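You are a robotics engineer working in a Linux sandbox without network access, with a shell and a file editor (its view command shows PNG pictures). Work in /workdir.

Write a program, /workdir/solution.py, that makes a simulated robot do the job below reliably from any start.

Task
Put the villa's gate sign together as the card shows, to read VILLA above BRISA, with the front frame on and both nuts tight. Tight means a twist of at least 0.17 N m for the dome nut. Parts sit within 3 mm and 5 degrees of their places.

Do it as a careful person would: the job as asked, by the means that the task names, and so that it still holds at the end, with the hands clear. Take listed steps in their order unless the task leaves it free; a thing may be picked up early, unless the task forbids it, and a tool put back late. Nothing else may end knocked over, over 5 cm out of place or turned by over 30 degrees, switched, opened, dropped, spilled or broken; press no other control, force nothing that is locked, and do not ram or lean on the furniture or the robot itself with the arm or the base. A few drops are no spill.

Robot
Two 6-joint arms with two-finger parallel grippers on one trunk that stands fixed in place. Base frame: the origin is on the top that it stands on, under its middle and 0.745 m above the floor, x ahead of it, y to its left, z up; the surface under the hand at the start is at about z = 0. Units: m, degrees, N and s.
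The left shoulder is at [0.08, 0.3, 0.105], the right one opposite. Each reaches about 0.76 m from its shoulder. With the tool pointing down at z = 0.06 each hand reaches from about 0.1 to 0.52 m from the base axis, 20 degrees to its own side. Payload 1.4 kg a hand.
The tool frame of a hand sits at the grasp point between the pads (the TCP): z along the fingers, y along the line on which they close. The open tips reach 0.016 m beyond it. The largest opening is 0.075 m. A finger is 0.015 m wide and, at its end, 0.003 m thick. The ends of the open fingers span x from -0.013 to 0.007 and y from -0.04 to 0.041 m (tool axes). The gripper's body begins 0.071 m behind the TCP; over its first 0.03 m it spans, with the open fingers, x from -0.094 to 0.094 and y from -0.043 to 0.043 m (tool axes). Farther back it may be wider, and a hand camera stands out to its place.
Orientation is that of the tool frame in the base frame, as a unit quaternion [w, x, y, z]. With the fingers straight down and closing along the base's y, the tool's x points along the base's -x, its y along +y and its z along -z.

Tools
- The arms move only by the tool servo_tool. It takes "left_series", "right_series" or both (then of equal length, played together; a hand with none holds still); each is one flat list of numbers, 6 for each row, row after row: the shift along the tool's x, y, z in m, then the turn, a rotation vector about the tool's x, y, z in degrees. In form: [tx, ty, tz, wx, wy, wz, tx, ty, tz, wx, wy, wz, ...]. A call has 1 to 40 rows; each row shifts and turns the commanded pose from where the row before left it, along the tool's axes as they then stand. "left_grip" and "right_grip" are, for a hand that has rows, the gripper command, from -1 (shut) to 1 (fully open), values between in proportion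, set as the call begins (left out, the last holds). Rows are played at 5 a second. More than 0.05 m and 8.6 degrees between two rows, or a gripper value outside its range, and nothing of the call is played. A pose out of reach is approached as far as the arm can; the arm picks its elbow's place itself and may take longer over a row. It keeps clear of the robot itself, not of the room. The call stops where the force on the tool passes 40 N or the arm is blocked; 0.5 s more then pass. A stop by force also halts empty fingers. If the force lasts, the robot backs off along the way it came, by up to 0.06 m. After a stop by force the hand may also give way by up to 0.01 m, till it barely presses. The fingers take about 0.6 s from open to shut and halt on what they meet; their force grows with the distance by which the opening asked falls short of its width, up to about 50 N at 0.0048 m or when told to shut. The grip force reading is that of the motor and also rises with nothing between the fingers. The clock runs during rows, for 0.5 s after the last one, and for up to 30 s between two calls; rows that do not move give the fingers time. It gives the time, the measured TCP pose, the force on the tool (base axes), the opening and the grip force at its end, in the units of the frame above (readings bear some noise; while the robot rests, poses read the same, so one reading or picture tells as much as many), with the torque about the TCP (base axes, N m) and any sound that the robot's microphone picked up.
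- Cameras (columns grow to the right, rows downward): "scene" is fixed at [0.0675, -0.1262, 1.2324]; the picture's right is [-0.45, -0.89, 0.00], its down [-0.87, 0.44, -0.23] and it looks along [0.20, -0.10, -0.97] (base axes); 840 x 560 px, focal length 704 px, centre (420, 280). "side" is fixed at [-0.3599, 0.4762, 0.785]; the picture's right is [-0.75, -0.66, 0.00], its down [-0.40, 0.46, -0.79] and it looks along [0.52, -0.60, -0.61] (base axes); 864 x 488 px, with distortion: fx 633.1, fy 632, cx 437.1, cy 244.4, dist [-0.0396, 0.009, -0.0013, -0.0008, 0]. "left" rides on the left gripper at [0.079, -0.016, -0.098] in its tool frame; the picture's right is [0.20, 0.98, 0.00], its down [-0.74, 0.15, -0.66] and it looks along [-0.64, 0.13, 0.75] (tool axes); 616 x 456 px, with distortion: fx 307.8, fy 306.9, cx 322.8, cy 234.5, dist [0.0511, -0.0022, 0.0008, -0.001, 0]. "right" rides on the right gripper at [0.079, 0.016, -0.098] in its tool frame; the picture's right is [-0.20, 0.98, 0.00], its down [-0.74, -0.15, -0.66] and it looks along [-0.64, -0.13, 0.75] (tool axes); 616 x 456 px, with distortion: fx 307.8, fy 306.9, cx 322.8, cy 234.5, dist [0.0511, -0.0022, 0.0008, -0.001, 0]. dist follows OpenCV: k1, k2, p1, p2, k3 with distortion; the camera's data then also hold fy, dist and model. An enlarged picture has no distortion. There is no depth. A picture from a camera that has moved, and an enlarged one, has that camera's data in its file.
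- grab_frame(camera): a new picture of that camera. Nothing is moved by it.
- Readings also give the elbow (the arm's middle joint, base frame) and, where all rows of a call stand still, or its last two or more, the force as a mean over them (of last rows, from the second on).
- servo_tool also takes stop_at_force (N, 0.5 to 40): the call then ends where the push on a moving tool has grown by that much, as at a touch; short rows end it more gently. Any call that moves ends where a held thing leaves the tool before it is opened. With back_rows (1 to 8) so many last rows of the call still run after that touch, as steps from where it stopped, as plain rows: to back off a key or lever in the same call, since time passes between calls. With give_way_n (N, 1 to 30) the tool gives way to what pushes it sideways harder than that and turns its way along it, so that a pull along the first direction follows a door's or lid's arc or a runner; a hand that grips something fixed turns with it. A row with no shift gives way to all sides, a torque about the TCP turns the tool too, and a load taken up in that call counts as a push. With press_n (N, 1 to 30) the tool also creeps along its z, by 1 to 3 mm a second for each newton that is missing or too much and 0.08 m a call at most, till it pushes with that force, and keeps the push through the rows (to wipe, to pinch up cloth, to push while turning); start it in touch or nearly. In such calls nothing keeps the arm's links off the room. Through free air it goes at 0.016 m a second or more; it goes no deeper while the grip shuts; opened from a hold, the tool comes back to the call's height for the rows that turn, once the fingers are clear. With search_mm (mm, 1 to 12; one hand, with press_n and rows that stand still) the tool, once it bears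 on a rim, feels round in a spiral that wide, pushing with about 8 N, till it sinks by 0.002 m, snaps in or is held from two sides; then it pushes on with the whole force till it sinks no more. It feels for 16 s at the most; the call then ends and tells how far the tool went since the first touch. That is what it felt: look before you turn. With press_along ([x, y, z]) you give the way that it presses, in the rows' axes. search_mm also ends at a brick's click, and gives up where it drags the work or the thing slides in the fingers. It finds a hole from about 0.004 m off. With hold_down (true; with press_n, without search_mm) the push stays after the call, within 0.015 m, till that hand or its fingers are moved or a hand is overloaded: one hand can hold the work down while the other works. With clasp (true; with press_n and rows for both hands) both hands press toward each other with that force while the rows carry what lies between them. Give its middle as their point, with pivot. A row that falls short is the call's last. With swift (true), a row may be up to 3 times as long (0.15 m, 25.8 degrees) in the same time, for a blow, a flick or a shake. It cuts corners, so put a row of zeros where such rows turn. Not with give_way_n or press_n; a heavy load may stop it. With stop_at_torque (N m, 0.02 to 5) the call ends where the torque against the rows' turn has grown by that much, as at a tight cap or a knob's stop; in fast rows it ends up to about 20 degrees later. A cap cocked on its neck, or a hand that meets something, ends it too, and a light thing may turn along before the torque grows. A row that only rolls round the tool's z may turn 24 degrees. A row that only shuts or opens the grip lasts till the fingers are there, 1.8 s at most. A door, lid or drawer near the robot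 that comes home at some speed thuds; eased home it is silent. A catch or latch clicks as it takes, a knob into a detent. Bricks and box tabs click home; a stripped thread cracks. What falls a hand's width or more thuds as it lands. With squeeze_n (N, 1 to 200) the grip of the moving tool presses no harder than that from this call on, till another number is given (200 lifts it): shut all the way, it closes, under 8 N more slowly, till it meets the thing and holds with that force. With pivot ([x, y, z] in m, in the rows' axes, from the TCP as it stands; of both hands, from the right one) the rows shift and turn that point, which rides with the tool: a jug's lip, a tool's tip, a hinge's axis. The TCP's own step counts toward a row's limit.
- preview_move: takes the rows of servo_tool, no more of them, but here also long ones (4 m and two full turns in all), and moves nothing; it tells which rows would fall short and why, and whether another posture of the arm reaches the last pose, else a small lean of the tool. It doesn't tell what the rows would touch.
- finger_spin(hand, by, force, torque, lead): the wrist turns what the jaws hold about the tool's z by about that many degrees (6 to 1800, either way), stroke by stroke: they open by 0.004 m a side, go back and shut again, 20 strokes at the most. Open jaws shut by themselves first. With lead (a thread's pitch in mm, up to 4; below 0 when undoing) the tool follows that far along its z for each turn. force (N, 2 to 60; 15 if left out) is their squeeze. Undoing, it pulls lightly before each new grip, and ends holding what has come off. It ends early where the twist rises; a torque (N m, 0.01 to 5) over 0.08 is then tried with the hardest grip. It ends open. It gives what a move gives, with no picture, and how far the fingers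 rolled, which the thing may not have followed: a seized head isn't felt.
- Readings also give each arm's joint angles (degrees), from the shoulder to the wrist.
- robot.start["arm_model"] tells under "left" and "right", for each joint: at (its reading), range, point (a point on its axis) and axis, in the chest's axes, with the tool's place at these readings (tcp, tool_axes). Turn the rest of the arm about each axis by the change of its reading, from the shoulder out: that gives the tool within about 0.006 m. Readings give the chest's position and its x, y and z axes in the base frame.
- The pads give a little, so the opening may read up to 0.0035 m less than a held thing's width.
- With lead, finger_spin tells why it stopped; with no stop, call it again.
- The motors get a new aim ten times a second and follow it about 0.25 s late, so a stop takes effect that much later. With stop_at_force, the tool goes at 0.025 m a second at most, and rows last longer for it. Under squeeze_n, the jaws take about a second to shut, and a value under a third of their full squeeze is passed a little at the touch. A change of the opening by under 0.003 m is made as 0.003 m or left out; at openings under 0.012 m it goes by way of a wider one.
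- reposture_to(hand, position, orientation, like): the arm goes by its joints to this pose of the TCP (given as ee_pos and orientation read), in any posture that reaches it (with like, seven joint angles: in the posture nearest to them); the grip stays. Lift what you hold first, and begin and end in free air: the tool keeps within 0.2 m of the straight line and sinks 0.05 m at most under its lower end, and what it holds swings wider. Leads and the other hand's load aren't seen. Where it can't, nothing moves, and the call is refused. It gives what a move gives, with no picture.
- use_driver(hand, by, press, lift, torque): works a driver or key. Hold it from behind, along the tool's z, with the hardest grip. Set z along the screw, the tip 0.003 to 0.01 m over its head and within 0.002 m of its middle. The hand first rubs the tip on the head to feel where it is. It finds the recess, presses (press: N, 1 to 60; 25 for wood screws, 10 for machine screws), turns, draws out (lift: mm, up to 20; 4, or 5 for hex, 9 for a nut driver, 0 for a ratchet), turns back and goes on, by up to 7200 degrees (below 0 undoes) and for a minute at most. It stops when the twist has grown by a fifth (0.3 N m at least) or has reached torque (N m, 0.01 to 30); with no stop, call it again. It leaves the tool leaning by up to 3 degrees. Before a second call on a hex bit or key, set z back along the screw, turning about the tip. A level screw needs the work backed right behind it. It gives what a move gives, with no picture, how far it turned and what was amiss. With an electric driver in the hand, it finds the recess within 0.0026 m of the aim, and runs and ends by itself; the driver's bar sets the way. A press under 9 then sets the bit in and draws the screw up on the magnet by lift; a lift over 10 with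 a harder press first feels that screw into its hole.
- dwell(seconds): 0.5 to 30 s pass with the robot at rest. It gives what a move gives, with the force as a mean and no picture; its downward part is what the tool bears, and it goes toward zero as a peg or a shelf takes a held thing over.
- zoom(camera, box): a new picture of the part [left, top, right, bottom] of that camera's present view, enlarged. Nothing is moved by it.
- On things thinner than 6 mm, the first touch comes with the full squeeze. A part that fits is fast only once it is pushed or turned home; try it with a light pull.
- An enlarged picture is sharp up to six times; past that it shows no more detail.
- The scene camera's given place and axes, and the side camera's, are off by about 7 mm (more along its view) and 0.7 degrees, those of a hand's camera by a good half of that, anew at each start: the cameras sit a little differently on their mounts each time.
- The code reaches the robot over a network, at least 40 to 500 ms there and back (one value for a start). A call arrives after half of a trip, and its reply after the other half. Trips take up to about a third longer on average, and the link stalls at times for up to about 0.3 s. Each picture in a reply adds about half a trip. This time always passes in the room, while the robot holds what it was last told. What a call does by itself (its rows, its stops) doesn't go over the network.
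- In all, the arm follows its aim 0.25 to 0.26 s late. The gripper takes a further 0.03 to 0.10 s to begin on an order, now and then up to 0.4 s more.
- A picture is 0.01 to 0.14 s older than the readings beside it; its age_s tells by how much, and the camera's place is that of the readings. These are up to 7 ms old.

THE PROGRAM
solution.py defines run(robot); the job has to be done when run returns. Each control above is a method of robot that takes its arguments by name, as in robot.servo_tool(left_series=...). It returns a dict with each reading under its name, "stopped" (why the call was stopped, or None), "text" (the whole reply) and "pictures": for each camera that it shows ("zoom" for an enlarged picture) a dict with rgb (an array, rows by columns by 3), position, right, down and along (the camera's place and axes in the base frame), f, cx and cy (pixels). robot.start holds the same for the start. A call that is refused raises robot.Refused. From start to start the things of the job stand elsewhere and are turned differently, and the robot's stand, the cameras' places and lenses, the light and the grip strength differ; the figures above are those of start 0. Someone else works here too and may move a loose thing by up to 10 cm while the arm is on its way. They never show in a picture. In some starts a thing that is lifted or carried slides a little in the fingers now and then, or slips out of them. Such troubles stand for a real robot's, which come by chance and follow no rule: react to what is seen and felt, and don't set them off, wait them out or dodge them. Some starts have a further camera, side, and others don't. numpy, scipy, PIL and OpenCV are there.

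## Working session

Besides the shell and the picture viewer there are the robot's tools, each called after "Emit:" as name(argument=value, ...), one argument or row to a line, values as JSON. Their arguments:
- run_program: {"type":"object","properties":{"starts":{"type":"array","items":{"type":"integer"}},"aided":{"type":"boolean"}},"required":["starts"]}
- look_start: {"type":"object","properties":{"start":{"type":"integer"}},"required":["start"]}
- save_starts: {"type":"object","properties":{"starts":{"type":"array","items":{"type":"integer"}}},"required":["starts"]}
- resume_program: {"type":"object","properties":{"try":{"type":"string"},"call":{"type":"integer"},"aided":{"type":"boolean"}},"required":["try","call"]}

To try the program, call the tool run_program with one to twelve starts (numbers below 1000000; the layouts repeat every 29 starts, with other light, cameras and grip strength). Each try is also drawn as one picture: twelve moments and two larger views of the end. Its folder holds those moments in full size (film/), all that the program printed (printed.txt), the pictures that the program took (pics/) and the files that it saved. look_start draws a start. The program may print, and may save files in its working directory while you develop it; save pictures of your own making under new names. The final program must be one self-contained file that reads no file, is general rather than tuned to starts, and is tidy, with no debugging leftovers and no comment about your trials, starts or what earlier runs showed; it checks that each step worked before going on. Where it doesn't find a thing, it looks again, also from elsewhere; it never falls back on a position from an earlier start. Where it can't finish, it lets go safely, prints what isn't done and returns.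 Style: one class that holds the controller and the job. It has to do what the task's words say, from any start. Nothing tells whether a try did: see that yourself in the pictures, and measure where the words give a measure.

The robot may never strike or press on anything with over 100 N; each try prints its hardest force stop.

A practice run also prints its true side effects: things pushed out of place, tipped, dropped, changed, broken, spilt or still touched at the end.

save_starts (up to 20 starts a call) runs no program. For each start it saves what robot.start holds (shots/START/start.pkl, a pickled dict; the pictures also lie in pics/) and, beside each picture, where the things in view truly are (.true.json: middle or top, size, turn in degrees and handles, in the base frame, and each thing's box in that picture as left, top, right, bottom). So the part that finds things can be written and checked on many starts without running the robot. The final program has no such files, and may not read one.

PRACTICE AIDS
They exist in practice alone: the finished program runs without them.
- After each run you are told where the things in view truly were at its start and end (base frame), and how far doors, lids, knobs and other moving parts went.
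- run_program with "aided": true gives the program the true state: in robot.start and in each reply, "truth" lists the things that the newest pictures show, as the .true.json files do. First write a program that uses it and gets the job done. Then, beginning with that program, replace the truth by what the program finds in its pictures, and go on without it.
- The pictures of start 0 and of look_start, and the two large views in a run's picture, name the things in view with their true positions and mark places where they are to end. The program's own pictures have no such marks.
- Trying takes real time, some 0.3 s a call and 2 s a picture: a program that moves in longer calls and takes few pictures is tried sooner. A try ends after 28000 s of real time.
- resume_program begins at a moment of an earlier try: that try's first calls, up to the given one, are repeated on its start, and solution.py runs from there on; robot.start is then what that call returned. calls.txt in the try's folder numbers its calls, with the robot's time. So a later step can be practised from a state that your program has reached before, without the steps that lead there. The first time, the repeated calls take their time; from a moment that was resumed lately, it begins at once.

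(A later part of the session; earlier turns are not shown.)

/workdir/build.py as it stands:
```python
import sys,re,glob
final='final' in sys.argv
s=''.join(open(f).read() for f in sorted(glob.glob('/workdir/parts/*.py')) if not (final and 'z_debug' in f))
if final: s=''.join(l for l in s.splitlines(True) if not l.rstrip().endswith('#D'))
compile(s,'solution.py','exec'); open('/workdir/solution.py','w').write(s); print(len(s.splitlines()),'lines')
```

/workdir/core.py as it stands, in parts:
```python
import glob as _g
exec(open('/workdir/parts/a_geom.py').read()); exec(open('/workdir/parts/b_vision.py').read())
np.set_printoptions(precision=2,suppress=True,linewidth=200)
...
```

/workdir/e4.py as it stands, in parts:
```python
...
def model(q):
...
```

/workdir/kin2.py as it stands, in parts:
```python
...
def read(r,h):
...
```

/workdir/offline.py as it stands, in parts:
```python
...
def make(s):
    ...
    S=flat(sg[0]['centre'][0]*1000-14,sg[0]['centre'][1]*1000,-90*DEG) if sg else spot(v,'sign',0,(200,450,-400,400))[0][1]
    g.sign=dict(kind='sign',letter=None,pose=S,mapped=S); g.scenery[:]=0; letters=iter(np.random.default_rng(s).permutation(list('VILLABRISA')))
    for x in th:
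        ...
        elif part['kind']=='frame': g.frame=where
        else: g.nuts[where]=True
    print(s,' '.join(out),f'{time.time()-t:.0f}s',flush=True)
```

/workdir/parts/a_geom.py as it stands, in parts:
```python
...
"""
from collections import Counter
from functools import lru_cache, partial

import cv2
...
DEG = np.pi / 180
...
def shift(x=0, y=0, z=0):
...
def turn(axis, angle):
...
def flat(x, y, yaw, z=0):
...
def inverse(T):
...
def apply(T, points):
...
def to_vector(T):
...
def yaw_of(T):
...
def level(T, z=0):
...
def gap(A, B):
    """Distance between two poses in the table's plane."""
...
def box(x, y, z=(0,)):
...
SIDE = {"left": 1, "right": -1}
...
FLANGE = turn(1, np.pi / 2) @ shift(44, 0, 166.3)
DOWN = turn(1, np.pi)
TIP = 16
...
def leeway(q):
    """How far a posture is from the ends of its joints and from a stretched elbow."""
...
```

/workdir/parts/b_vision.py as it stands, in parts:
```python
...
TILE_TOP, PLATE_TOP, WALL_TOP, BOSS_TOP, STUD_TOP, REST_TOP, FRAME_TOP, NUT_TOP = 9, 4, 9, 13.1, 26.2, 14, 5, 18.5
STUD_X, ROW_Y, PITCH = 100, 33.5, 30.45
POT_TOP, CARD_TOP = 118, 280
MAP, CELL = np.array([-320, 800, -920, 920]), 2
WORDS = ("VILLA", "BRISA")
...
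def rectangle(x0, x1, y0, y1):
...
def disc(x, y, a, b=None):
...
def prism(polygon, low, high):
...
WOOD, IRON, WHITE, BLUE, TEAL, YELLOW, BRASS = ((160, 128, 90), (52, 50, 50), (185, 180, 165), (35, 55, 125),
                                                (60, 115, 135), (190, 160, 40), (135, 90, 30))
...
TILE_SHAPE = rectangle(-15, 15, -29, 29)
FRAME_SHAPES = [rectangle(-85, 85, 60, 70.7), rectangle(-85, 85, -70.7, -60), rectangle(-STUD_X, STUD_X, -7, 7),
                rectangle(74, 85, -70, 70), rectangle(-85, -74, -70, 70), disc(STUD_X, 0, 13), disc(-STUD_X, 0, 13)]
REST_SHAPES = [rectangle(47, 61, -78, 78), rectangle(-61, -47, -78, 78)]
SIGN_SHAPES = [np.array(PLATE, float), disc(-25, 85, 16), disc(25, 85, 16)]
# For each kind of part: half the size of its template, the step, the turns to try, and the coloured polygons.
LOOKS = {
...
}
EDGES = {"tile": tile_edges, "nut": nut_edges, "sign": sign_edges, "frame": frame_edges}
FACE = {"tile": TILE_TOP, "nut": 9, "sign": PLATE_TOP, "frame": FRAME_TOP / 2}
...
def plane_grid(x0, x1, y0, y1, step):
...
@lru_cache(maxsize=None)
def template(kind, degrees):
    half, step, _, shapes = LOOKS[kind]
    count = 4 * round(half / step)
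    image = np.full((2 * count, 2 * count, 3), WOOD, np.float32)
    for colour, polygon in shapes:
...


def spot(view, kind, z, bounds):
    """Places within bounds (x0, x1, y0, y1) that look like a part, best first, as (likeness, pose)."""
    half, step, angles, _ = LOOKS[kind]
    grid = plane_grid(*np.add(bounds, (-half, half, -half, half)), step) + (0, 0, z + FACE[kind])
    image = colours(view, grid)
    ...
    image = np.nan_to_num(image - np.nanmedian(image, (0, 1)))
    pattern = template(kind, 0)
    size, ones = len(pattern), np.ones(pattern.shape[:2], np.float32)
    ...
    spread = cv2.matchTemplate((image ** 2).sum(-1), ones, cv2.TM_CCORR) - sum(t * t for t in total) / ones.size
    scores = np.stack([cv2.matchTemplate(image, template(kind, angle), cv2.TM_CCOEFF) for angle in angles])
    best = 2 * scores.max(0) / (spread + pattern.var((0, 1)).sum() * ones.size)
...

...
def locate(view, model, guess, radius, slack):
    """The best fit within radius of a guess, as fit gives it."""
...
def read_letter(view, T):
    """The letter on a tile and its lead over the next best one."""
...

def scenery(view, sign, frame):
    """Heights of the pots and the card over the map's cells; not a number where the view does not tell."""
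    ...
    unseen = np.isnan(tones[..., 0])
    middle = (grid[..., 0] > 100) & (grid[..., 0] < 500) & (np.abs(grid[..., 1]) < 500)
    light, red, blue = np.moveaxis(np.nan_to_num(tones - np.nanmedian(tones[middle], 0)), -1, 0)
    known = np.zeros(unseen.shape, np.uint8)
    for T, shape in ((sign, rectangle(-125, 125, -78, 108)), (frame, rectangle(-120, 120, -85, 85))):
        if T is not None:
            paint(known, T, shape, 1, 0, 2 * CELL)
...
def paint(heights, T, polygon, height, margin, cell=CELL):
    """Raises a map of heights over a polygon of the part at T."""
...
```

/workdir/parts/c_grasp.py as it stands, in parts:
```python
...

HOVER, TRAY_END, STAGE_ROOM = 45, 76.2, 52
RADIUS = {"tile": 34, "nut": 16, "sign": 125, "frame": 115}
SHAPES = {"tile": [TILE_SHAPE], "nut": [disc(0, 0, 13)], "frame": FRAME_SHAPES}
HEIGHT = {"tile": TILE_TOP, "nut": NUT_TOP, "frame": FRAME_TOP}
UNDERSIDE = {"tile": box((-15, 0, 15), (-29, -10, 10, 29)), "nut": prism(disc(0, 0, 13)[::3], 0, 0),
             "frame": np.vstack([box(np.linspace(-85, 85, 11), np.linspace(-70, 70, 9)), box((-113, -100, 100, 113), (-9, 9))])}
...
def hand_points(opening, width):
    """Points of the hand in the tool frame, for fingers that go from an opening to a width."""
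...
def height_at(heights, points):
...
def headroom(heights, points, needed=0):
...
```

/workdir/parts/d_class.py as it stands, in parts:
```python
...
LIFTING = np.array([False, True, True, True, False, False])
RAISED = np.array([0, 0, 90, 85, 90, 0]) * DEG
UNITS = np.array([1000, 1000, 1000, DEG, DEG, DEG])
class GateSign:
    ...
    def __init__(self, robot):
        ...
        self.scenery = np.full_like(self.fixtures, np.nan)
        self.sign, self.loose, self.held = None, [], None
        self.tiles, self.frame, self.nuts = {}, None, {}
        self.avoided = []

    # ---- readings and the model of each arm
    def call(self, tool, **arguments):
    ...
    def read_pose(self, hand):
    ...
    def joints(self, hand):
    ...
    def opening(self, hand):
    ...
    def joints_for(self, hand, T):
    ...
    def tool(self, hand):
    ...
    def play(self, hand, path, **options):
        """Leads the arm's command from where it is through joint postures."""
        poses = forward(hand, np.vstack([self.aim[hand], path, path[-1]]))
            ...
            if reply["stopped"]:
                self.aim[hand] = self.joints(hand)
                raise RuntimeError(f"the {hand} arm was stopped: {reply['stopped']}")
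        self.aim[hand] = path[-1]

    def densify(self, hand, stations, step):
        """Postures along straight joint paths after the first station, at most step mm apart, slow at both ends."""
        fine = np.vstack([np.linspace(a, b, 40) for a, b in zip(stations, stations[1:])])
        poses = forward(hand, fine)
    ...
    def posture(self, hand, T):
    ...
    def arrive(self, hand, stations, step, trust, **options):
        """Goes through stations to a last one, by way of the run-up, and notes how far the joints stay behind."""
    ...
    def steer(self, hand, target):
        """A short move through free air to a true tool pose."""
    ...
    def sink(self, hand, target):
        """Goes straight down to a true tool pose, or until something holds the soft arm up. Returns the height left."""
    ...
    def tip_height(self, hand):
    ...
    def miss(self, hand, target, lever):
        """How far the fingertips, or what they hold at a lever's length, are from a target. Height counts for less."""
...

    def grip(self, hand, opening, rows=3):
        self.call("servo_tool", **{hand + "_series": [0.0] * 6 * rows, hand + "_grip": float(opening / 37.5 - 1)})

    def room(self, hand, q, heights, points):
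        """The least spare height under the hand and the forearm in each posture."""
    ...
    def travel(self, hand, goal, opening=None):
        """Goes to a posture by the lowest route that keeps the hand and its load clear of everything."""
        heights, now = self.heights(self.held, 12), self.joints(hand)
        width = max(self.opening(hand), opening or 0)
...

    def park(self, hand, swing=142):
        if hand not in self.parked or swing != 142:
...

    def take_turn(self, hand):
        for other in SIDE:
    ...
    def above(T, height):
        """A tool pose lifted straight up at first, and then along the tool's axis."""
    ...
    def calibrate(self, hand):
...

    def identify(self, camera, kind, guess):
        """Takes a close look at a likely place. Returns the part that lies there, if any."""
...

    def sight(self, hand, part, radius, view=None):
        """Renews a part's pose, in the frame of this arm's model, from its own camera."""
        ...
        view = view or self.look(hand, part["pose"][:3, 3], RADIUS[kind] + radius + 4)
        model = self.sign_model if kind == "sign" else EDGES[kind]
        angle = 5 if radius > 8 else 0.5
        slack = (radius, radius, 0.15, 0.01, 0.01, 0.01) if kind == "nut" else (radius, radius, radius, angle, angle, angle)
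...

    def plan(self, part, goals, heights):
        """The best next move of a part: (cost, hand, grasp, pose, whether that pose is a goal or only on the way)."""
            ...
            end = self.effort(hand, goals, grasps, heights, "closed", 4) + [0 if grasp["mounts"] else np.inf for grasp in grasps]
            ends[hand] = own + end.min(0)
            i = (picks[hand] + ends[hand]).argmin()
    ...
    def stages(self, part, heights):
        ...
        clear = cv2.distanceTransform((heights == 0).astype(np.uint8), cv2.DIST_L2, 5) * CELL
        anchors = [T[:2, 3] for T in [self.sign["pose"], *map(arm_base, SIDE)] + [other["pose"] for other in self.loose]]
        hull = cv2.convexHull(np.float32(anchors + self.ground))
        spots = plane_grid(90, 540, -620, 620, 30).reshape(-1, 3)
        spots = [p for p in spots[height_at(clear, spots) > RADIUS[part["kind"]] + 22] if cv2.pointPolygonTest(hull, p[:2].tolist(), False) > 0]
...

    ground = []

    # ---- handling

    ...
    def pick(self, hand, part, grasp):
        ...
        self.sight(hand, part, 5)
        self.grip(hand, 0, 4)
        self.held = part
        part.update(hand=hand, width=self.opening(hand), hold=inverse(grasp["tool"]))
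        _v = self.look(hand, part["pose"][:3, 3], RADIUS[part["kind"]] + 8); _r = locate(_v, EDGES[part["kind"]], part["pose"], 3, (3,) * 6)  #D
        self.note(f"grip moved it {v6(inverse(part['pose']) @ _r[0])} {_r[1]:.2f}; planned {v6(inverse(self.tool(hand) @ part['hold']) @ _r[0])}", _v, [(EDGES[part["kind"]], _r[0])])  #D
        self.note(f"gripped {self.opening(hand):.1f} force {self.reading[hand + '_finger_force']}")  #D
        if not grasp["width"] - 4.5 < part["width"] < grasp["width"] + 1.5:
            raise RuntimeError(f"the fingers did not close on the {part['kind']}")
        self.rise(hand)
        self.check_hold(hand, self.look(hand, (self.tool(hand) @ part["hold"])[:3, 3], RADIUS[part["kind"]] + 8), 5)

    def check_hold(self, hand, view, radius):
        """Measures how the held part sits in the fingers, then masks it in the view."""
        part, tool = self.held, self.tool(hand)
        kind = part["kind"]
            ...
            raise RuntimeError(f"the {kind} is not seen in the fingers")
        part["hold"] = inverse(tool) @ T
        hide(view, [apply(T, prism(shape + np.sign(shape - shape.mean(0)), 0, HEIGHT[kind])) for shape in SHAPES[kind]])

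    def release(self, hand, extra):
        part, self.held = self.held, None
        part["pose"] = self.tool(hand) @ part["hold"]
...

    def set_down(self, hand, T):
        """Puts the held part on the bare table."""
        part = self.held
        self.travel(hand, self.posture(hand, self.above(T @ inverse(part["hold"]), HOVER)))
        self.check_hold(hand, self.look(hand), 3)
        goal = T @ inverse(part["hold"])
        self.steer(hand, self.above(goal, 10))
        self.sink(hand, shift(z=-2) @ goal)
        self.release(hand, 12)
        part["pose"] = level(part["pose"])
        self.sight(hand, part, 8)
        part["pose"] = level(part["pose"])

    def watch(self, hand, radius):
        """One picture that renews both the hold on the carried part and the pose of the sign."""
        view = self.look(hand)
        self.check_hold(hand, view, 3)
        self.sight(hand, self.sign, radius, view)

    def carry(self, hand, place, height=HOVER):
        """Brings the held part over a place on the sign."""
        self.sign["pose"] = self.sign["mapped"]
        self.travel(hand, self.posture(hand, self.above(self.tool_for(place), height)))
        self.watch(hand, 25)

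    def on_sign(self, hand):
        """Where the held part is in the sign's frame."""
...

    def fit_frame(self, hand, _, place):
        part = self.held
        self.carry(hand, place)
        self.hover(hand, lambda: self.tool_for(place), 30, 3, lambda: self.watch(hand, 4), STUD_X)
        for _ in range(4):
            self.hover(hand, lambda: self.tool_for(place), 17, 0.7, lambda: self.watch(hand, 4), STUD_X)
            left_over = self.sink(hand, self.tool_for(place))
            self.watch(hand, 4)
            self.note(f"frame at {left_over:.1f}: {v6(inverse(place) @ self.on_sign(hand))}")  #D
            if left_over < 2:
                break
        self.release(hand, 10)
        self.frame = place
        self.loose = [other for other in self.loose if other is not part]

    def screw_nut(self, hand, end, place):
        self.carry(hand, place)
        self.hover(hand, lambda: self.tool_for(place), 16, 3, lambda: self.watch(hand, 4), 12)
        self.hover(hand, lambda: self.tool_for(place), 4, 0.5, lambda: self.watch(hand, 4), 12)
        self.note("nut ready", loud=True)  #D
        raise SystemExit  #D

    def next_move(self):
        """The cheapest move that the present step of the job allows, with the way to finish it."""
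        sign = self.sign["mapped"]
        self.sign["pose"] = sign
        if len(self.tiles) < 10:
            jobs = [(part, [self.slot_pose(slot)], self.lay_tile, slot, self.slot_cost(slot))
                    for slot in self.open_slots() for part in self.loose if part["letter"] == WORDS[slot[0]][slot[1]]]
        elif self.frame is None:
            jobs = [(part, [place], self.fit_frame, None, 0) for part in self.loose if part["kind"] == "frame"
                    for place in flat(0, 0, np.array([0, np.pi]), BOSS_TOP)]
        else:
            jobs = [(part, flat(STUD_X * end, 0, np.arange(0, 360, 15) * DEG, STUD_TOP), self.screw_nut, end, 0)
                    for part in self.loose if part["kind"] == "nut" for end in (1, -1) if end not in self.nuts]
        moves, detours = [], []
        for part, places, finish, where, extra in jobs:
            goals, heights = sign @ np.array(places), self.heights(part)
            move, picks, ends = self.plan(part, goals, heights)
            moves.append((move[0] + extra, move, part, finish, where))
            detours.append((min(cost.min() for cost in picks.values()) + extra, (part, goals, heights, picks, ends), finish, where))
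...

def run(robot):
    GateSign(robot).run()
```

View /workdir/start0/pics/000_scene.png

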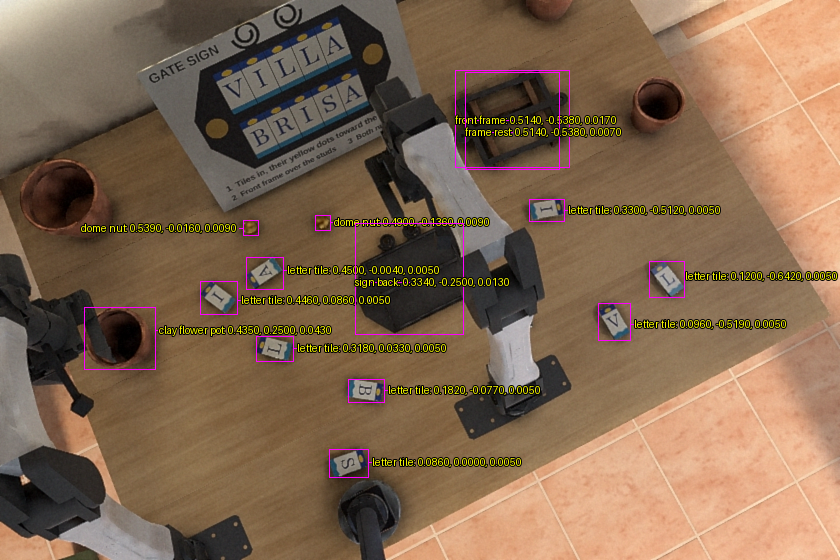

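```bash
cd /workdir && grep '##' runs/016_start0/trace.txt | cut -c1-220; ls runs/016_start0 | tail -30 | tr '\n' ' '; python3 -c "import cv2; print(cv2.__version__)"; ls runs/016_start0/*.txt runs/016_start0/*.json 2>/dev/null
```

```text
333 561s ## sunk tool [102.05   0.06  26.23   0.04   0.1  179.95] nut [100.58   0.08  23.95] 0.71 sign [ 329.79 -257.05  -90.04] F [-0.2, -0.4, 5.3] M [0.08, -0.08, 0.04] J6 -91 w 23.8
336 568s ## turned 0 tool [ 98.06   0.75  26.01  -0.14  -1.64 -14.77] nut [99.32  0.43 24.22] 0.85 sign [ 330.14 -257.7   -90.62] F [0.0, -1.0, 4.2] M [-0.04, 0.06, 0.0] J6 87 w 23.8
343 589s ## turned 1 tool [ 99.32   0.35  26.64  -1.13  -1.94 -15.52] nut [99.31  0.48 23.7 ] 0.82 sign [ 329.86 -257.95  -90.57] F [1.2, 0.3, 1.7] M [0.01, 0.0, 0.03] J6 88 w 22.9
352 612s ## turned 2 tool [100.82  -0.02  26.12  -0.57  -2.   -14.52] nut [99.26  0.43 23.18] 0.86 sign [ 329.92 -257.69  -90.58] F [-0.1, -1.2, 0.3] M [-0.05, -0.12, 0.02] J6 87 w 24.3
359 633s ## turned 3 tool [ 98.48   0.67  26.45  -0.87  -1.85 -15.59] nut [99.35  0.52 22.54] 0.85 sign [ 330.06 -257.85  -90.66] F [-0.1, -0.2, 0.8] M [-0.02, -0.11, 0.03] J6 88 w 22.9
368 657s ## turned 4 tool [100.14   0.17  24.7   -0.86  -1.9  -15.  ] nut [99.3   0.46 22.  ] 0.81 sign [ 330.11 -257.58  -90.67] F [1.1, -0.9, -0.2] M [-0.05, -0.07, 0.04] J6 87 w 24.3
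377 680s ## turned 5 tool [100.42   0.13  25.77  -0.44  -1.55 -14.76] nut [99.33  0.45 21.4 ] 0.85 sign [ 330.04 -257.35  -90.49] F [0.4, -1.5, 1.6] M [0.05, -0.07, 0.06] J6 87 w 22.9
384 701s ## turned 6 tool [100.58   0.03  23.11  -1.51  -2.34 -15.67] nut [99.44  0.45 20.8 ] 0.81 sign [ 330.01 -257.96  -90.6 ] F [-1.5, 1.0, 0.4] M [-0.06, -0.14, -0.01] J6 88 w 24.4
393 724s ## turned 7 tool [101.49  -0.22  22.19  -0.96  -2.42 -14.72] nut [99.25  0.46 20.37] 0.82 sign [ 330.43 -256.9   -90.55] F [-0.3, -2.0, -0.4] M [-0.01, -0.13, 0.05] J6 87 w 22.8
400 745s ## turned 8 tool [100.13   0.17  22.61  -1.46  -2.36 -15.31] nut [99.39  0.48 19.6 ] 0.82 sign [ 330.14 -257.38  -90.64] F [0.3, -1.4, 1.3] M [0.02, -0.02, 0.02] J6 88 w 24.4
409 768s ## turned 9 tool [101.07  -0.1   21.94  -0.8   -1.99 -14.64] nut [99.3   0.46 19.26] 0.85 sign [ 330.07 -257.45  -90.62] F [-0.8, -1.0, 0.7] M [-0.04, -0.11, 0.02] J6 87 w 22.9
418 794s ## the right arm was stopped: stopped in row 27 (right hand): the torque grew by the amount asked; the commanded pose is now the measured one
420 794s ## turned 10 tool [102.22   0.53  21.79  -0.88  -1.56   8.47] nut [99.4   0.18 18.72] 0.72 sign [ 329.24 -257.77  -90.32] F [-0.4, 0.9, 0.1] M [-0.07, 0.0, -0.03] J6 64 w 22.6
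n0311.jpg n0312.jpg n0313.jpg n0314.jpg n0315.jpg n0316.jpg n0317.jpg n0318.jpg n0319.jpg n0320.jpg n0321.jpg n0322.jpg n0323.jpg n0324.jpg n0325.jpg n0326.jpg n0327.jpg n0328.jpg n0329.jpg n0330.jpg n0331.jpg n0332.jpg n0333.jpg n0334.jpg n0335.jpg pics printed.txt solution.py state0420.pkl trace.txt 4.12.0
runs/016_start0/calls.txt
runs/016_start0/printed.txt
runs/016_start0/trace.txt
```

```bash
cd /workdir && cp -r parts parts_ctx3 && python3 - <<'EOF'
import re
def sub(path, old, new):
    s=open(path).read(); assert s.count(old)==1, (path, s.count(old), old[:60]); open(path,'w').write(s.replace(old,new))
def between(path, a, b, new):
    s=open(path).read(); i=s.index(a); j=s.index(b,i) if b else len(s); open(path,'w').write(s[:i]+new+s[j:])
A,B,C,D=['parts/'+f for f in ('a_geom.py','b_vision.py','c_grasp.py','d_class.py')]
sub(A,'from collections import Counter\n','from collections import Counter\nfrom contextlib import suppress\n')
sub(B,'STUD_X, ROW_Y, PITCH = 100, 33.5, 30.45\n','STUD_X, ROW_Y, PITCH, NUT_SEAT = 100, 33.5, 30.45, BOSS_TOP + FRAME_TOP\n')
between(B,'# For each kind of part: half the size','EDGES = {','''TILE_PAINT = [(WHITE, TILE_SHAPE), (BLUE, rectangle(-15, 15, 18, 29)), (YELLOW, disc(0, 22.2, 6, 3.1)),
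              (TEAL, rectangle(-15, 15, -29, -20.4)), ((140, 140, 150), rectangle(-8, 8, -11, 10))]
SIGN_PAINT = [(IRON, shape) for shape in SIGN_SHAPES]
FRAME_PAINT = [(IRON, shape) for shape in FRAME_SHAPES]
# How a part may look: half the size of the template, its step, the turns to try, the ground, the coloured polygons.
LOOKS = {
    "sign": (130, 5, range(0, 360, 6), WOOD, SIGN_PAINT),
    "sign with tiles": (130, 5, range(0, 360, 6), WOOD, SIGN_PAINT + [(WOOD, rectangle(-76, 76, -62, 62))]),
    "frame on rest": (116, 4, range(-180, 0, 4), WOOD, FRAME_PAINT + [(IRON, shape) for shape in REST_SHAPES]),
    "frame": (116, 4, range(-180, 0, 4), WOOD, FRAME_PAINT),
    "frame on sign": (116, 4, range(-180, 0, 4), WOOD, FRAME_PAINT),
    "tile": (35, 2.5, range(0, 360, 10), WOOD, TILE_PAINT),
    "tile on sign": (35, 2.5, range(0, 360, 10), (95, 95, 100), TILE_PAINT),
    "nut": (22, 2, [0], WOOD, [(BRASS, disc(0, 0, 13))]),
    "nut on sign": (22, 2, [0], (95, 95, 100), [(BRASS, disc(0, 0, 13))]),
}
''')
sub(B,'''def template(kind, degrees):
    half, step, _, shapes = LOOKS[kind]
    count = 4 * round(half / step)
    image = np.full((2 * count, 2 * count, 3), WOOD, np.float32)''','''def template(look, degrees):
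    half, step, _, ground, shapes = LOOKS[look]
    count = 4 * round(half / step)
    image = np.full((2 * count, 2 * count, 3), ground, np.float32)''')
sub(B,'''def spot(view, kind, z, bounds):
    """Places within bounds (x0, x1, y0, y1) that look like a part, best first, as (likeness, pose)."""
    half, step, angles, _ = LOOKS[kind]
    grid = plane_grid(*np.add(bounds, (-half, half, -half, half)), step) + (0, 0, z + FACE[kind])''','''def spot(view, look, z, bounds):
    """Places within bounds (x0, x1, y0, y1) that look like a part, best first, as (likeness, pose)."""
    half, step, angles = LOOKS[look][:3]
    grid = plane_grid(*np.add(bounds, (-half, half, -half, half)), step) + (0, 0, z + FACE[look.split()[0]])''')
sub(B,'pattern = template(kind, 0)','pattern = template(look, 0)')
sub(B,'template(kind, angle), cv2','template(look, angle), cv2')
EOF
cat t6.py; ls runs/013_start0/pics | head -5; ls runs/; grep -n "zoom" runs/013_start0/calls.txt | head -3; grep -n "scene" runs/01[234]_start0/calls.txt | cut -c1-120 | head -40
```

```text
import json,glob,numpy as np,cv2
import solution as S
from solution import *
np.set_printoptions(precision=2,suppress=True,linewidth=200)
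def loadview(f):
    j=json.load(open(f)); j['rgb']=cv2.imread(f[:-5]+'.png')[...,::-1]; return make_view(j,camera_pose(j))
if __name__=='__main__':
  sign0=flat(320,-250,-90*DEG)
  V=[]
  for f in sorted(glob.glob('runs/008_start0/pics/*_zoom.json')):
    j=json.load(open(f))
    if 'position' not in j or j['position'][2]>.5 or j['f']>330: continue
    v=loadview(f); tool=None
    if np.hypot(*(v['pose'][:2,3]-sign0[:2,3]))>200: continue
    T,sh,n=locate(v,sign_edges,sign0,25,(25,25,25,5,5,5))
    if n>70: V.append((f,v,T,n))
  print(len(V))
  V=V[::2]
  for t,w in ((2.5,7),(3,7.4),(3.5,7.8),(4,8.2),(4.5,8.7),(5,9)):
    S.PLATE_TOP=t; S.WALL_TOP=w; E=[]; Z=[]
    for f,v,T,n in V:
        T,sh,n=fit([v],sign_edges,T,(5,5,5,3,3,3),[1,.6,.6])
        pts,nn,tg,good=find_edges(v,T,sign_edges,.6); uv,d=project(v,apply(T,pts)); e=((tg-uv)*nn).sum(1)*d/v['f']; E+=list(np.abs(e[good]))
        for slot in ((1,0),(1,4)):
            U,sh,n=locate(v,tile_edges,T@GateSign.slot_pose(slot),3,(3,3,3,.5,.5,2))
            if sh>.8 and n>70: Z.append((inverse(T)@U)[:3,3]-GateSign.slot_pose(slot)[:3,3])
    print(t,np.median(E),np.mean(np.minimum(E,.4)),len(Z),np.mean(Z,0),np.std(Z,0))
110_zoom.json
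110_zoom.png
114_zoom.json
114_zoom.png
116_zoom.json
003_start0
004_start0
005_start16
006_start16
007_start16
007_start8
008_start0
009_start0
010_start0
011_start0
012_start0
013_start0
014_start0
015_start0
016_start0
017_start0
2:2 7.5 s zoom
4:4 15.2 s zoom
5:5 15.4 s zoom
```

```bash
cd /workdir && cat > ed.py <<'EOF'
A,B,C,D=['/workdir/parts/'+f for f in ('a_geom.py','b_vision.py','c_grasp.py','d_class.py')]
def sub(path, old, new):
    s=open(path).read(); assert s.count(old)==1, (path, s.count(old), old[:70]); open(path,'w').write(s.replace(old,new))
def between(path, a, b, new):
    s=open(path).read(); assert s.count(a)==1,(a,s.count(a)); i=s.index(a); j=s.index(b,i) if b else len(s); open(path,'w').write(s[:i]+new+s[j:])
EOF
python3 - <<'EOF'
from ed import *
sub(D,'''        self.sign, self.loose, self.held = None, [], None
        self.tiles, self.frame, self.nuts = {}, None, {}
        self.avoided = []
''','''        self.sign, self.rest, self.loose, self.held = None, None, [], None
        self.sign_found, self.frame_lifted = False, False
        self.tiles, self.frame, self.nuts = {}, None, {}
        self.ground, self.avoided = [], []
''')
sub(D,'''        """Leads the arm's command from where it is through joint postures."""''','''        """Leads the arm's command from where it is through joint postures. Tells whether a torque stop ended it."""''')
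sub(D,'''                self.aim[hand] = self.joints(hand)
                raise RuntimeError(f"the {hand} arm was stopped: {reply['stopped']}")
        self.aim[hand] = path[-1]
''','''                self.aim[hand] = self.joints(hand)
                if "stop_at_torque" in options and "torque" in reply["stopped"]:
                    return True
                raise RuntimeError(f"the {hand} arm was stopped: {reply['stopped']}")
        self.aim[hand] = path[-1]
        return False
''')
between(D,'    def grip(self','    def room(','''    def grip(self, hand, opening, rows=3, squeeze=200):
        self.call("servo_tool", **{hand + "_series": [0.0] * 6 * rows, hand + "_grip": float(opening / 37.5 - 1)}, squeeze_n=squeeze)

''')
between(D,'    def park(self','    def take_turn','''    def park(self, hand):
        if hand not in self.parked:
            self.travel(hand, PARKED * (SIDE[hand], 1, 1, 1, 1, 1), 75)
            self.parked.add(hand)

    def swing(self, hand, degrees):
        """Holds the hand high up, turned to its own side."""
        self.travel(hand, RAISED + (degrees * SIDE[hand] * DEG, 0, 0, 0, 0, 0), 75)

''')
sub(D,'RAISED = np.array','PARKED = np.array([142, 15, 72, 82, 90, 0]) * DEG\nRAISED = np.array') if 'RAISED = np.array' in open(D).read() else sub(C,'RAISED = np.array','PARKED = np.array([142, 15, 72, 82, 90, 0]) * DEG\nRAISED = np.array')
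between(D,'    def identify(self','    def sight(self','''    def model(self, kind):
        return self.sign_model if kind == "sign" else EDGES[kind]

    def identify(self, camera, look, guess):
        """Takes a close look at a likely place. Returns the part that lies there, if any."""
        near, kind = camera in SIDE, look.split()[0]
        view = self.look(camera, guess[:3, 3], RADIUS[kind] + 25)
        again = spot(view, look, guess[2, 3], np.repeat(guess[:2, 3], 2) + (-16, 16, -16, 16))
        tilt = 0.01 if kind == "nut" else 3 if near else 0.5
        slack = (6, 6, 15 if kind != "nut" else 0.5, tilt, tilt, 0.01 if kind == "nut" else 6)
        T, share, count = max((locate(view, self.model(kind), start, 6, slack) for start in [guess] + [T for _, T in again[:1]]),
                              key=lambda result: result[2])
        letter, lead, likeness = read_letter(view, T) if kind == "tile" else (None, 1, 1)
        self.note(f"seen {look} {letter} {v6(T)} share {share:.2f} {count} letter {likeness:.2f} {lead:.2f}", view, [(self.model(kind), T)])  #D
        if share < 0.4 or count < 25 or likeness < 0.55 or lead < 0.05:
            return None
        eye, z = view["pose"][:3, 3], guess[2, 3]
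        if kind != "sign" and look != "frame on rest":
            z = height_at(self.heights(self.loose, 0), apply(T, UNDERSIDE[kind] * 0.8)).clip(0, STUD_TOP).max()
        T[:3, 3] = eye + (T[:3, 3] - eye) * (eye[2] - z) / (eye[2] - T[2, 3])
        T = level(T, z)
        return {"kind": kind, "letter": letter, "pose": T, "mapped": None if near or kind == "nut" or z > guess[2, 3] else T}

    def missing(self):
        """What has still to be found: kinds of parts, and letters for the tiles."""
        wanted = Counter(letter for row, word in enumerate(WORDS) for i, letter in enumerate(word) if (row, i) not in self.tiles)
        wanted.update(sign=not self.sign_found, frame=self.frame is None, nut=2 - len(self.nuts))
        return wanted - Counter(part["letter"] or part["kind"] for part in self.loose)

    def guesses(self, view, look):
        """Places in a view that are worth a closer look for a part."""
        kind = look.split()[0]
        if look.endswith("on sign"):
            if kind == "frame":
                return [self.sign["pose"] @ shift(z=BOSS_TOP)] * self.frame_lifted
            places = spot(view, look, 9, np.repeat(self.sign["pose"][:2, 3], 2) + (-125, 125, -125, 125))
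        elif kind == "frame" and self.frame_lifted != (look == "frame"):
            return []
        else:
            places = spot(view, look, REST_TOP * (look == "frame on rest"), (-80, 680, -780, 780))
        known = [self.sign["pose"]] if kind == "sign" and self.sign else []
        return known + [T for likeness, T in places[:16 if kind == "tile" else 5] if likeness > 0.34]

    def search(self, camera):
        """Adds what a camera shows to the map and to the list of parts."""
        view = self.look(camera)
        for look in LOOKS:
            kind = look.split()[0]

            def wanted():
                return any(key == kind or (kind == "tile" and len(key) == 1) for key in self.missing())

            for guess in self.guesses(view, look) if wanted() and (self.sign or kind == "sign") else []:
                taken = [part["pose"] for part in self.loose if part["kind"] == kind]
                taken += [self.sign["pose"] @ T for T in self.tiles.values() if kind == "tile"]
                taken += [self.sign["pose"] @ shift(STUD_X * end) for end in self.nuts if kind == "nut"]
                taken += [self.sign["pose"]] if kind == "frame" and look != "frame on sign" else []
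                if not wanted() or any(gap(guess, T) < (45 if camera in SIDE else 9) for T in taken):
                    continue
                part = self.identify(camera, look, guess)
                if part and kind == "sign":
                    self.sign, self.sign_found = {**part, "mapped": part["pose"]}, True
                elif part and (part["letter"] or kind) in self.missing() and all(gap(part["pose"], T) > 9 for T in taken):
                    self.loose.append(part)
                    self.ground.append(part["pose"][:2, 3])
                    self.rest = part["pose"] if look == "frame on rest" else self.rest
        frames = [part["pose"] for part in self.loose if part["kind"] == "frame"]
        chart = scenery(view, self.sign and self.sign["pose"], frames + [self.rest] * (self.rest is not None))
        self.scenery = np.where(np.isnan(self.scenery), chart, self.scenery)

    def survey(self):
        """Finds the sign and the loose parts afresh, looking on from other places as long as something is missing."""
        for hand in SIDE:
            self.park(hand)
            if hand not in self.calibrated:
                self.calibrate(hand)
        self.loose, self.sign_found = [], False
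        if self.sign:
            self.sign["pose"] = self.sign["mapped"]
        self.search("scene")
        for degrees in (75, 30):
            if self.missing() or len(self.calibrated) < 2:
                for hand in SIDE:
                    self.swing(hand, degrees)
                    if hand not in self.calibrated:
                        self.calibrate(hand)
                self.search("scene")
        for hand in SIDE:
            for degrees in (115, 75, 35, -5, -45):
                if self.missing():
                    self.take_turn(hand)
                    self.swing(hand, degrees)
                    self.search(hand)
        self.note(f"survey: missing {dict(self.missing())}", chart=True)  #D
        if not self.sign_found:
            raise RuntimeError("the sign is not found")

    def surroundings(self):
        """A map of how high the robot, the pots and the card stand. What no camera has shown counts as high as a pot."""
        return np.maximum(self.fixtures, np.nan_to_num(self.scenery, nan=POT_TOP))

    def heights(self, without=(), margin=2):
        """A map of how high everything stands, leaving out some loose parts."""
        heights = self.fixtures.copy()
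        for part in self.loose:
            if not any(part is other for other in without):
                for shape in SHAPES[part["kind"]]:
                    top = apply(part["pose"], prism(shape, 0, HEIGHT[part["kind"]]))[:, 2].max()
                    paint(heights, part["pose"], shape, max(top, HEIGHT[part["kind"]]), 0)
        if self.rest is not None:
            paint(heights, self.rest, rectangle(-61, 61, -78, 78), REST_TOP, 0)
        if self.sign:
            T = level(self.sign["pose"])
            for shape in SIGN_SHAPES:
                paint(heights, T, shape, PLATE_TOP, 0)
            for end in (1, -1):
                paint(heights, T, disc(STUD_X * end, 0, 13 if end in self.nuts else 4), STUD_TOP + 15 * (end in self.nuts), 0)
            for tile in self.tiles.values():
                paint(heights, T @ tile, TILE_SHAPE * 0.94, PLATE_TOP + TILE_TOP, 0)
            for shape in FRAME_SHAPES if self.frame is not None else []:
                paint(heights, T, shape, NUT_SEAT, 0)
        kernel = cv2.getStructuringElement(cv2.MORPH_ELLIPSE, (2 * margin // CELL | 1,) * 2)
        return np.maximum(cv2.dilate(heights, kernel), self.surroundings())

''')
sub(D,'''        model = self.sign_model if kind == "sign" else EDGES[kind]
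''','''        model = self.model(kind)
''')
sub(D,'heights, now = self.heights(self.held, 12), self.joints(hand)','heights, now = self.heights([self.held], 12), self.joints(hand)')
sub(D,'''        anchors = [T[:2, 3] for T in [self.sign["pose"], *map(arm_base, SIDE)] + [other["pose"] for other in self.loose]]
        hull = cv2.convexHull(np.float32(anchors + self.ground))
''','''        hull = cv2.convexHull(np.float32([T[:2, 3] for T in (self.sign["pose"], *map(arm_base, SIDE))] + self.ground))
''')
sub(D,'    ground = []\n\n','')
sub(B,'def scenery(view, sign, frame):','def scenery(view, sign, frames):')
sub(B,'''    for T, shape in ((sign, rectangle(-125, 125, -78, 108)), (frame, rectangle(-120, 120, -85, 85))):
''','''    for T, shape in [(sign, rectangle(-125, 125, -78, 108))] + [(T, rectangle(-120, 120, -85, 85)) for T in frames]:
''')
sub(B,'''    middle = (grid[..., 0] > 100) & (grid[..., 0] < 500) & (np.abs(grid[..., 1]) < 500)
''','''    middle = (grid[..., 0] > 100) & (grid[..., 0] < 500) & (np.abs(grid[..., 1]) < 600) & ~unseen
    if middle.sum() < 2000:
        return np.nan
''')
sub(B,'np.nanmedian(tones[middle], 0)','np.median(tones[middle], 0)')
# handling
between(D,'''        self.grip(hand, 0, 4)
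        self.held = part''','    def check_hold','''        self.grip(hand, 0, 4)
        part.update(hand=hand, width=self.opening(hand), grasp=grasp, hold=inverse(grasp["tool"]))
        _v = self.look(hand, part["pose"][:3, 3], RADIUS[part["kind"]] + 8); _r = locate(_v, EDGES[part["kind"]], part["pose"], 3, (3,) * 6)  #D
        self.note(f"grip moved it {v6(inverse(part['pose']) @ _r[0])} {_r[1]:.2f}; planned {v6(inverse(self.tool(hand) @ part['hold']) @ _r[0])}", _v, [(EDGES[part["kind"]], _r[0])])  #D
        self.note(f"gripped {self.opening(hand):.1f} force {self.reading[hand + '_finger_force']}")  #D
        if not grasp["width"] - 4.5 < part["width"] < grasp["width"] + 1.5:
            self.grip(hand, grasp["opening"])
            raise RuntimeError(f"the fingers did not close on the {part['kind']}")
        self.held = part
        self.frame_lifted |= part["kind"] == "frame"
        self.rise(hand)
        self.check_hold(hand, self.look(hand, (self.tool(hand) @ part["hold"])[:3, 3], RADIUS[part["kind"]] + 8), 5)

''')
sub(D,'''        part["hold"] = inverse(tool) @ T
''','''        part["hold"] = inverse(tool) @ T
        slid = to_vector(part["grasp"]["tool"] @ part["hold"])
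        if np.linalg.norm(slid[3:]) > 12 * DEG or abs(slid[2]) > 3.5 + 4 * (kind == "frame") or np.hypot(*slid[:2]) > 12:
            raise RuntimeError(f"the {kind} has slid in the fingers")
''')
between(D,'    def set_down','    def watch','''    def set_down(self, hand, T):
        """Puts the held part on the bare table."""
        part = self.held
        goal = T @ inverse(part["hold"])
        self.travel(hand, self.posture(hand, self.above(goal, HOVER)))
        self.steer(hand, self.above(goal, 10))
        self.sink(hand, shift(z=-2) @ goal)
        self.release(hand, 12)
        part["pose"] = level(part["pose"])
        self.sight(hand, part, 12)
        part["pose"] = level(part["pose"])

    def put_aside(self, hand):
        """Puts the held part on the nearest free place that its present hold allows."""
        part = self.held
        self.rise(hand, max(HOVER + 15 - self.tip_height(hand), 0))
        heights = self.heights([part])
        stages = self.stages(part, heights)
        grasp = {"tool": inverse(part["hold"]), "points": hand_points(part["width"] + 12, part["width"])}
        if len(stages):
            cost = self.effort(hand, stages, [grasp], heights + 3 * np.sign(heights) - 3, "points", 6)[:, 0]
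            cost += gap(stages, self.tool(hand)) / 60 + np.abs(self.joints_for(hand, stages @ grasp["tool"])[:, 5]) * 2
            if np.isfinite(cost).any():
                self.set_down(hand, stages[np.nanargmin(cost)])

''')
between(D,'    def fit_frame','def run(robot)','''    def fit_frame(self, hand, _, place):
        """Lowers the held frame until both its eyes are well down the studs, lets it go and checks that it lies flat."""
        part = self.held
        self.carry(hand, place)
        self.hover(hand, lambda: self.tool_for(place), 30, 3, lambda: self.watch(hand, 4), STUD_X)
        for _ in range(4):
            self.hover(hand, lambda: self.tool_for(place), 17, 0.7, lambda: self.watch(hand, 4), STUD_X)
            self.sink(hand, self.tool_for(place))
            self.watch(hand, 4)
            self.note(f"frame at {v6(inverse(place) @ self.on_sign(hand))}")  #D
            if apply(self.on_sign(hand), box((-STUD_X, STUD_X), (0,)))[:, 2].max() < BOSS_TOP + 6:
                break
            self.rise(hand, 12)
        else:
            raise RuntimeError("the frame does not go over the studs")
        self.release(hand, 10)
        view = self.look(hand)
        self.frame = place
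        self.sight(hand, self.sign, 6, view)
        T, share, count = locate(view, frame_edges, self.sign["pose"] @ place, 4, (2, 2, 4, 3, 3, 2))
        off = to_vector(inverse(self.sign["pose"] @ place) @ T)
        self.note(f"frame off {off / (1, 1, 1, DEG, DEG, DEG)} {share:.2f} {count}", view, [(frame_edges, T)])  #D
        if share < 0.3 or (np.abs(off) > (2, 2, 2, 2 * DEG, 1.5 * DEG, 1.5 * DEG)).any():
            self.frame = None
            raise RuntimeError("the frame does not lie flat on the sign")
        self.loose = [other for other in self.loose if other is not part]

    def wrench(self, end, yaw, z):
        """Tool poses with the fingertips round a stud at a height."""
        return self.sign["pose"] @ flat(STUD_X * end, 0, yaw, z) @ DOWN @ shift(z=-TIP)

    def stroke(self, hand, end):
        """The widest clockwise arc about a stud that a hand can follow, as a list of turns."""
        yaws = np.arange(0, -720, -7) * DEG
        q = self.joints_for(hand, self.wrench(end, yaws, NUT_SEAT + 8))
        fine = leeway(q) > 12 * DEG
        fine[fine] = self.room(hand, q[fine], self.surroundings(), hand_points(44, 25)) > 6
        return max(np.split(yaws, np.flatnonzero(~fine)), key=len)[1:]

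    def twist(self, hand, end, angles, **options):
        """Turns the hand about a stud through angles, following the thread. Tells whether a torque stop ended it."""
        axis = self.sign["pose"] @ shift(STUD_X * end)
        path = self.joints_for(hand, axis @ flat(0, 0, angles, angles / (2 * np.pi)) @ inverse(axis) @ self.tool(hand))
        path = path[np.logical_and.accumulate(leeway(path) > DEG)]
        return len(path) > 0 and self.play(hand, path + self.aim[hand] - self.joints(hand), **options)

    def start_nut(self, hand, end, _):
        """Sets the held nut on its stud and gives it a first turn."""
        part, yaws = self.held, self.stroke(hand, end)
        place = flat(STUD_X * end, 0, yaws[0] - yaw_of(inverse(part["hold"]) @ DOWN), STUD_TOP)
        self.carry(hand, place)
        self.hover(hand, lambda: self.tool_for(place), 16, 3, lambda: self.watch(hand, 4), 12)
        for _ in range(4):
            self.hover(hand, lambda: self.tool_for(place), 4, 0.5, lambda: self.watch(hand, 4), 12)
            if self.sink(hand, self.tool_for(shift(z=-5.5) @ place)) < 4.3:
                break
            self.rise(hand, 6)
        else:
            raise RuntimeError("the nut does not go onto its stud")
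        self.held, self.nuts[end] = None, False
        self.loose = [other for other in self.loose if other is not part]
        self.twist(hand, end, yaws[1:] - yaws[0], stop_at_torque=0.15)
        self.grip(hand, 44)
        self.wind(hand, end)

    def nut_height(self, hand, end, guess):
        """Measures how high the nut sits on its stud."""
        view = self.look(hand, apply(self.sign["pose"], [(STUD_X * end, 0, guess + 9)])[0], 26)
        T, share, count = locate(view, nut_edges, self.sign["pose"] @ shift(STUD_X * end, 0, guess), 4, (0.4, 0.4, 3, 0.01, 0.01, 0.01))
        x, y, z = (inverse(self.sign["pose"]) @ T)[:3, 3]
        self.note(f"nut at {x:.2f} {y:.2f} {z:.2f} {share:.2f} {count} sign {v6(self.sign['pose'])[[0, 1, 5]]}", view, [(nut_edges, T)])  #D
        if share < 0.4 or np.hypot(x - STUD_X * end, y) > 3:
            del self.nuts[end]
            raise RuntimeError("the nut is not on its stud")
        return z

    def wind(self, hand, end):
        """Winds a nut down its stud stroke by stroke, with open fingers on each way back, and pulls it tight."""
        yaws, heights, stopped = self.stroke(hand, end), [STUD_TOP - 2.5], False
        for _ in range(8 + round(2200 * DEG / np.ptp(yaws))):
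            def goal():
                return self.wrench(end, yaws[0], heights[-1] + 4)

            def look():
                self.sight(hand, self.sign, 5)

            back = self.joints_for(hand, self.wrench(end, yaws[::-2], heights[-1] + 12))
            back = back[back[:, 5] < self.joints(hand)[5]]
            self.arrive(hand, list(back + self.lag[hand]) + [self.posture(hand, goal()) + self.lag[hand]], 12, 1)
            look()
            heights.append(self.nut_height(hand, end, heights[-1] - 0.5))
            if self.miss(hand, goal(), 12) > 1.2:
                self.hover(hand, goal, 0, 1.2, look, 12)
            seated = heights[-1] < NUT_SEAT + 2.5 and (stopped or heights[-1] > heights[-2] - 0.12)
            self.grip(hand, 0, 6, 200 if seated else 15)
            if seated:
                self.nuts[end] = self.tighten(hand, end)
            else:
                stopped = self.twist(hand, end, yaws[1:] - yaws[0], stop_at_torque=0.15)
                self.trace(f"stroke stopped {stopped} J6 {self.joints(hand)[5] / DEG:.0f} M {self.reading[hand + '_wrist_torque']} F {self.reading[hand + '_force']} w {self.opening(hand):.1f}")  #D
            self.grip(hand, 44)
            if self.nuts[end]:
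                return self.rise(hand)
        raise RuntimeError("the nut does not get tight")

    def torque(self, hand):
        """The twist about the wrist's last axis, where the friction of the other joints does not enter."""
        wrist = self.read_pose(hand) @ inverse(FLANGE)
        lever = (self.read_pose(hand) - wrist)[:3, 3] / 1000
        return -(self.reading[hand + "_wrist_torque"] + np.cross(lever, self.reading[hand + "_force"])) @ wrist[:3, 0]

    def tighten(self, hand, end):
        """Turns in small steps until the twist is well over what is asked, or the sign itself begins to turn."""
        before = yaw_of(self.sign["pose"])
        for step in range(24):
            self.twist(hand, end, np.array([-2, -2]) * DEG)
            self.trace(f"tighten {step} J6 {self.joints(hand)[5] / DEG:.1f} t6 {self.torque(hand):.2f} M {self.reading[hand + '_wrist_torque']} F {self.reading[hand + '_force']} sign {v6(self.sign['pose'])[[0, 1, 5]]}")  #D
            if self.torque(hand) > TIGHT:
                return True
            if self.torque(hand) > 0.2:
                self.sight(hand, self.sign, 5)
                if np.sin(before - yaw_of(self.sign["pose"])) > 1.5 * DEG:
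                    return True
        return False

    def resume_nut(self, end):
        """Comes back to a nut that is on its stud but not yet tight."""
        hand = max(SIDE, key=lambda hand: len(self.stroke(hand, end)))
        self.take_turn(hand)
        self.travel(hand, self.posture(hand, self.wrench(end, self.stroke(hand, end)[0], STUD_TOP + HOVER)), 44)
        self.sight(hand, self.sign, 25)
        self.wind(hand, end)

    # ---- the order of work

    def jobs(self):
        """What may be mounted next: (part, its places on the sign, the step, the step's argument, extra cost by hand)."""
        if len(self.tiles) < 10:
            return [(part, [self.slot_pose(slot)], self.lay_tile, slot, dict.fromkeys(SIDE, self.slot_cost(slot)))
                    for slot in self.open_slots() for part in self.loose if part["letter"] == WORDS[slot[0]][slot[1]]]
        if self.frame is None:
            return [(part, flat(0, 0, np.array([0, np.pi]), BOSS_TOP), self.fit_frame, None, dict.fromkeys(SIDE, 0))
                    for part in self.loose if part["kind"] == "frame"]
        strokes = {(hand, end): len(self.stroke(hand, end)) for hand in SIDE for end in (1, -1)}
        return [(part, flat(STUD_X * end, 0, np.arange(0, 360, 15) * DEG, STUD_TOP), self.start_nut, end,
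                 {hand: 300 / strokes[hand, end] - 10 if strokes[hand, end] > 9 else np.inf for hand in SIDE})
                for part in self.loose if part["kind"] == "nut" for end in (1, -1) if end not in self.nuts]

    def stray(self, part):
        """Whether a loose part lies on the sign, where it is in the way."""
        x, y, _ = (inverse(self.sign["pose"]) @ part["pose"])[:3, 3]
        return abs(x) < 100 + 15 * (part["kind"] != "frame") and abs(y) < 72 and part["pose"][2, 3] > 2

    def next_move(self):
        """The cheapest move that the present step of the job allows, with the way to finish it."""
        sign = self.sign["pose"] = self.sign["mapped"]
        moves, detours = [], []
        strays = [(part, [np.eye(4)], None, None, dict.fromkeys(SIDE, np.inf)) for part in self.loose
                  if self.stray(part) and part["kind"] != "frame"]
        for part, places, finish, where, extra in strays or self.jobs():
            goals, heights = sign @ np.array(places), self.heights([part])
            move, picks, ends = self.plan(part, goals, heights, extra)
            moves.append((move, part, finish, where))
            detours.append((min(cost.min() for cost in picks.values()), (part, goals, heights, picks, ends), finish, where))
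        for least, problem, finish, where in sorted(detours, key=lambda item: item[0]):
            if least + 11 < min(move[0] for move, *_ in moves):
                moves.append((self.detour(*problem), problem[0], finish, where))
        best = min(moves, key=lambda item: item[0][0], default=[[np.inf]])
        if not np.isfinite(best[0][0]):
            raise RuntimeError("not found: " + ", ".join(self.missing()) if self.missing() else "no part is within reach")
        return best

    def advance(self):
        self.sign["pose"] = self.sign["mapped"]
        for end, tight in self.nuts.items():
            if not tight:
                return self.resume_nut(end)
        (cost, hand, grasp, target, final), part, finish, where = self.next_move()
        self.note(f"== {part['kind']} {part['letter']} at {np.round(v6(part['pose'])[[0, 1, 2, 5]])} {hand} cost {cost:.1f} grasp {grasp['width']} {grasp['cost']:.1f} to {where if final and finish != self.fit_frame else np.round(v6(target)[[0, 1, 5]])}", loud=True)  #D
        self.take_turn(hand)
        if hand not in self.oriented:
            return self.get_bearings(hand)
        self.avoided.append((hand, part["pose"] @ grasp["tool"]))
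        self.pick(hand, part, grasp)
        self.avoided[-1] = hand, target @ grasp["tool"]
        if final:
            finish(hand, where, inverse(self.sign["mapped"]) @ target)
        else:
            self.set_down(hand, target)
        self.avoided.pop()

    def let_go(self):
        """Sets down whatever is held and lifts both hands clear."""
        troubles = RuntimeError, self.robot.Refused
        if self.held:
            with suppress(*troubles):
                self.put_aside(self.held["hand"])
        if self.held:
            hand = self.held["hand"]
            with suppress(*troubles):
                load = apply(self.tool(hand) @ self.held["hold"], UNDERSIDE[self.held["kind"]])
                self.sink(hand, shift(z=-max(headroom(self.heights([self.held]), load), 0)) @ self.tool(hand))
            with suppress(*troubles):
                self.release(hand, 12)
        for hand in SIDE:
            with suppress(*troubles):
                if self.tip_height(hand) < HOVER:
                    if self.reading[hand + "_finger_force"] > 5:
                        self.grip(hand, min(self.opening(hand) + 12, 75))
                    self.rise(hand)

    def undone(self):
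        tiles, tight = len(self.tiles), sum(self.nuts.values())
        return ([f"{10 - tiles} tiles"] * (tiles < 10) + ["the frame"] * (self.frame is None)
                + [f"{2 - tight} nuts"] * (tight < 2))

    def run(self):
        setbacks, best = 0, 0
        while self.undone() and setbacks < 7:
            try:
                self.survey()
                while self.undone():
                    self.advance()
            except (RuntimeError, self.robot.Refused) as trouble:
                print("Setback:", trouble)
                self.note(f"SETBACK {trouble}")  #D
                mounted = len(self.tiles) + (self.frame is not None) + len(self.nuts)
                setbacks, best = 1 if mounted > best else setbacks + 1, max(best, mounted)
                self.let_go()
        for hand in SIDE:
            with suppress(RuntimeError, self.robot.Refused):
                self.park(hand)
        print("Not done: " + ", ".join(self.undone()) if self.undone() else "The sign is together and both nuts are tight.")


''')
sub(D,'def plan(self, part, goals, heights):','def plan(self, part, goals, heights, extra):')
sub(D,'ends[hand] = own + end.min(0)','ends[hand] = own + end.min(0) + extra[hand]')
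sub(C,'HOVER, TRAY_END, STAGE_ROOM = 45, 76.2, 52','HOVER, TRAY_END = 45, 76.2\nTIGHT = 0.4  # N m read at the wrist; the margin over the 0.17 asked for covers the joint\'s friction')
EOF
python3 build.py; sed -i 's/g.nuts\[where\]=True/g.nuts[where]=True/; s/except ValueError: out.append(.missing.); break/except RuntimeError as e: out.append(str(e)); break/; s/g.scenery\[:\]=0;/g.scenery[:]=0; g.sign_found=True;/; s/        if k: g.loose.append(dict(kind=k,letter=next(letters) if k==.tile. else None,pose=T,mapped=T))/        if k: g.loose.append(dict(kind=k,letter=next(letters) if k=="tile" else None,pose=T,mapped=T)); g.ground.append(T[:2,3]); g.rest=T if k=="frame" else g.rest/' offline.py; python3 offline.py 0 1 9 16
```

```text
1522 lines
0 tR1 tR1 tR1 tR1 tR1 tR1 tL11> tR1 tR5 tR9 tR2 fR5 not found: frame 2s
1 tR3 tL1 tR1 tR1 tR4 tL4 tL5 tL13> tL2 tR11> tR1 tR9 fR2 not found: frame 2s
9 tR1 tR11 tL11> tR1 tR1 tR3 tR2 tR11> tR1 tR14 tR4 tL14> tR1 fR2 not found: frame 3s
16 tL1 tL3 tL1 tL1 tL11> tL1 tL7 tL11> tL1 tL1 tR13> tL1 tL15> tL1 fR14> fL2 not found: frame 3s
```

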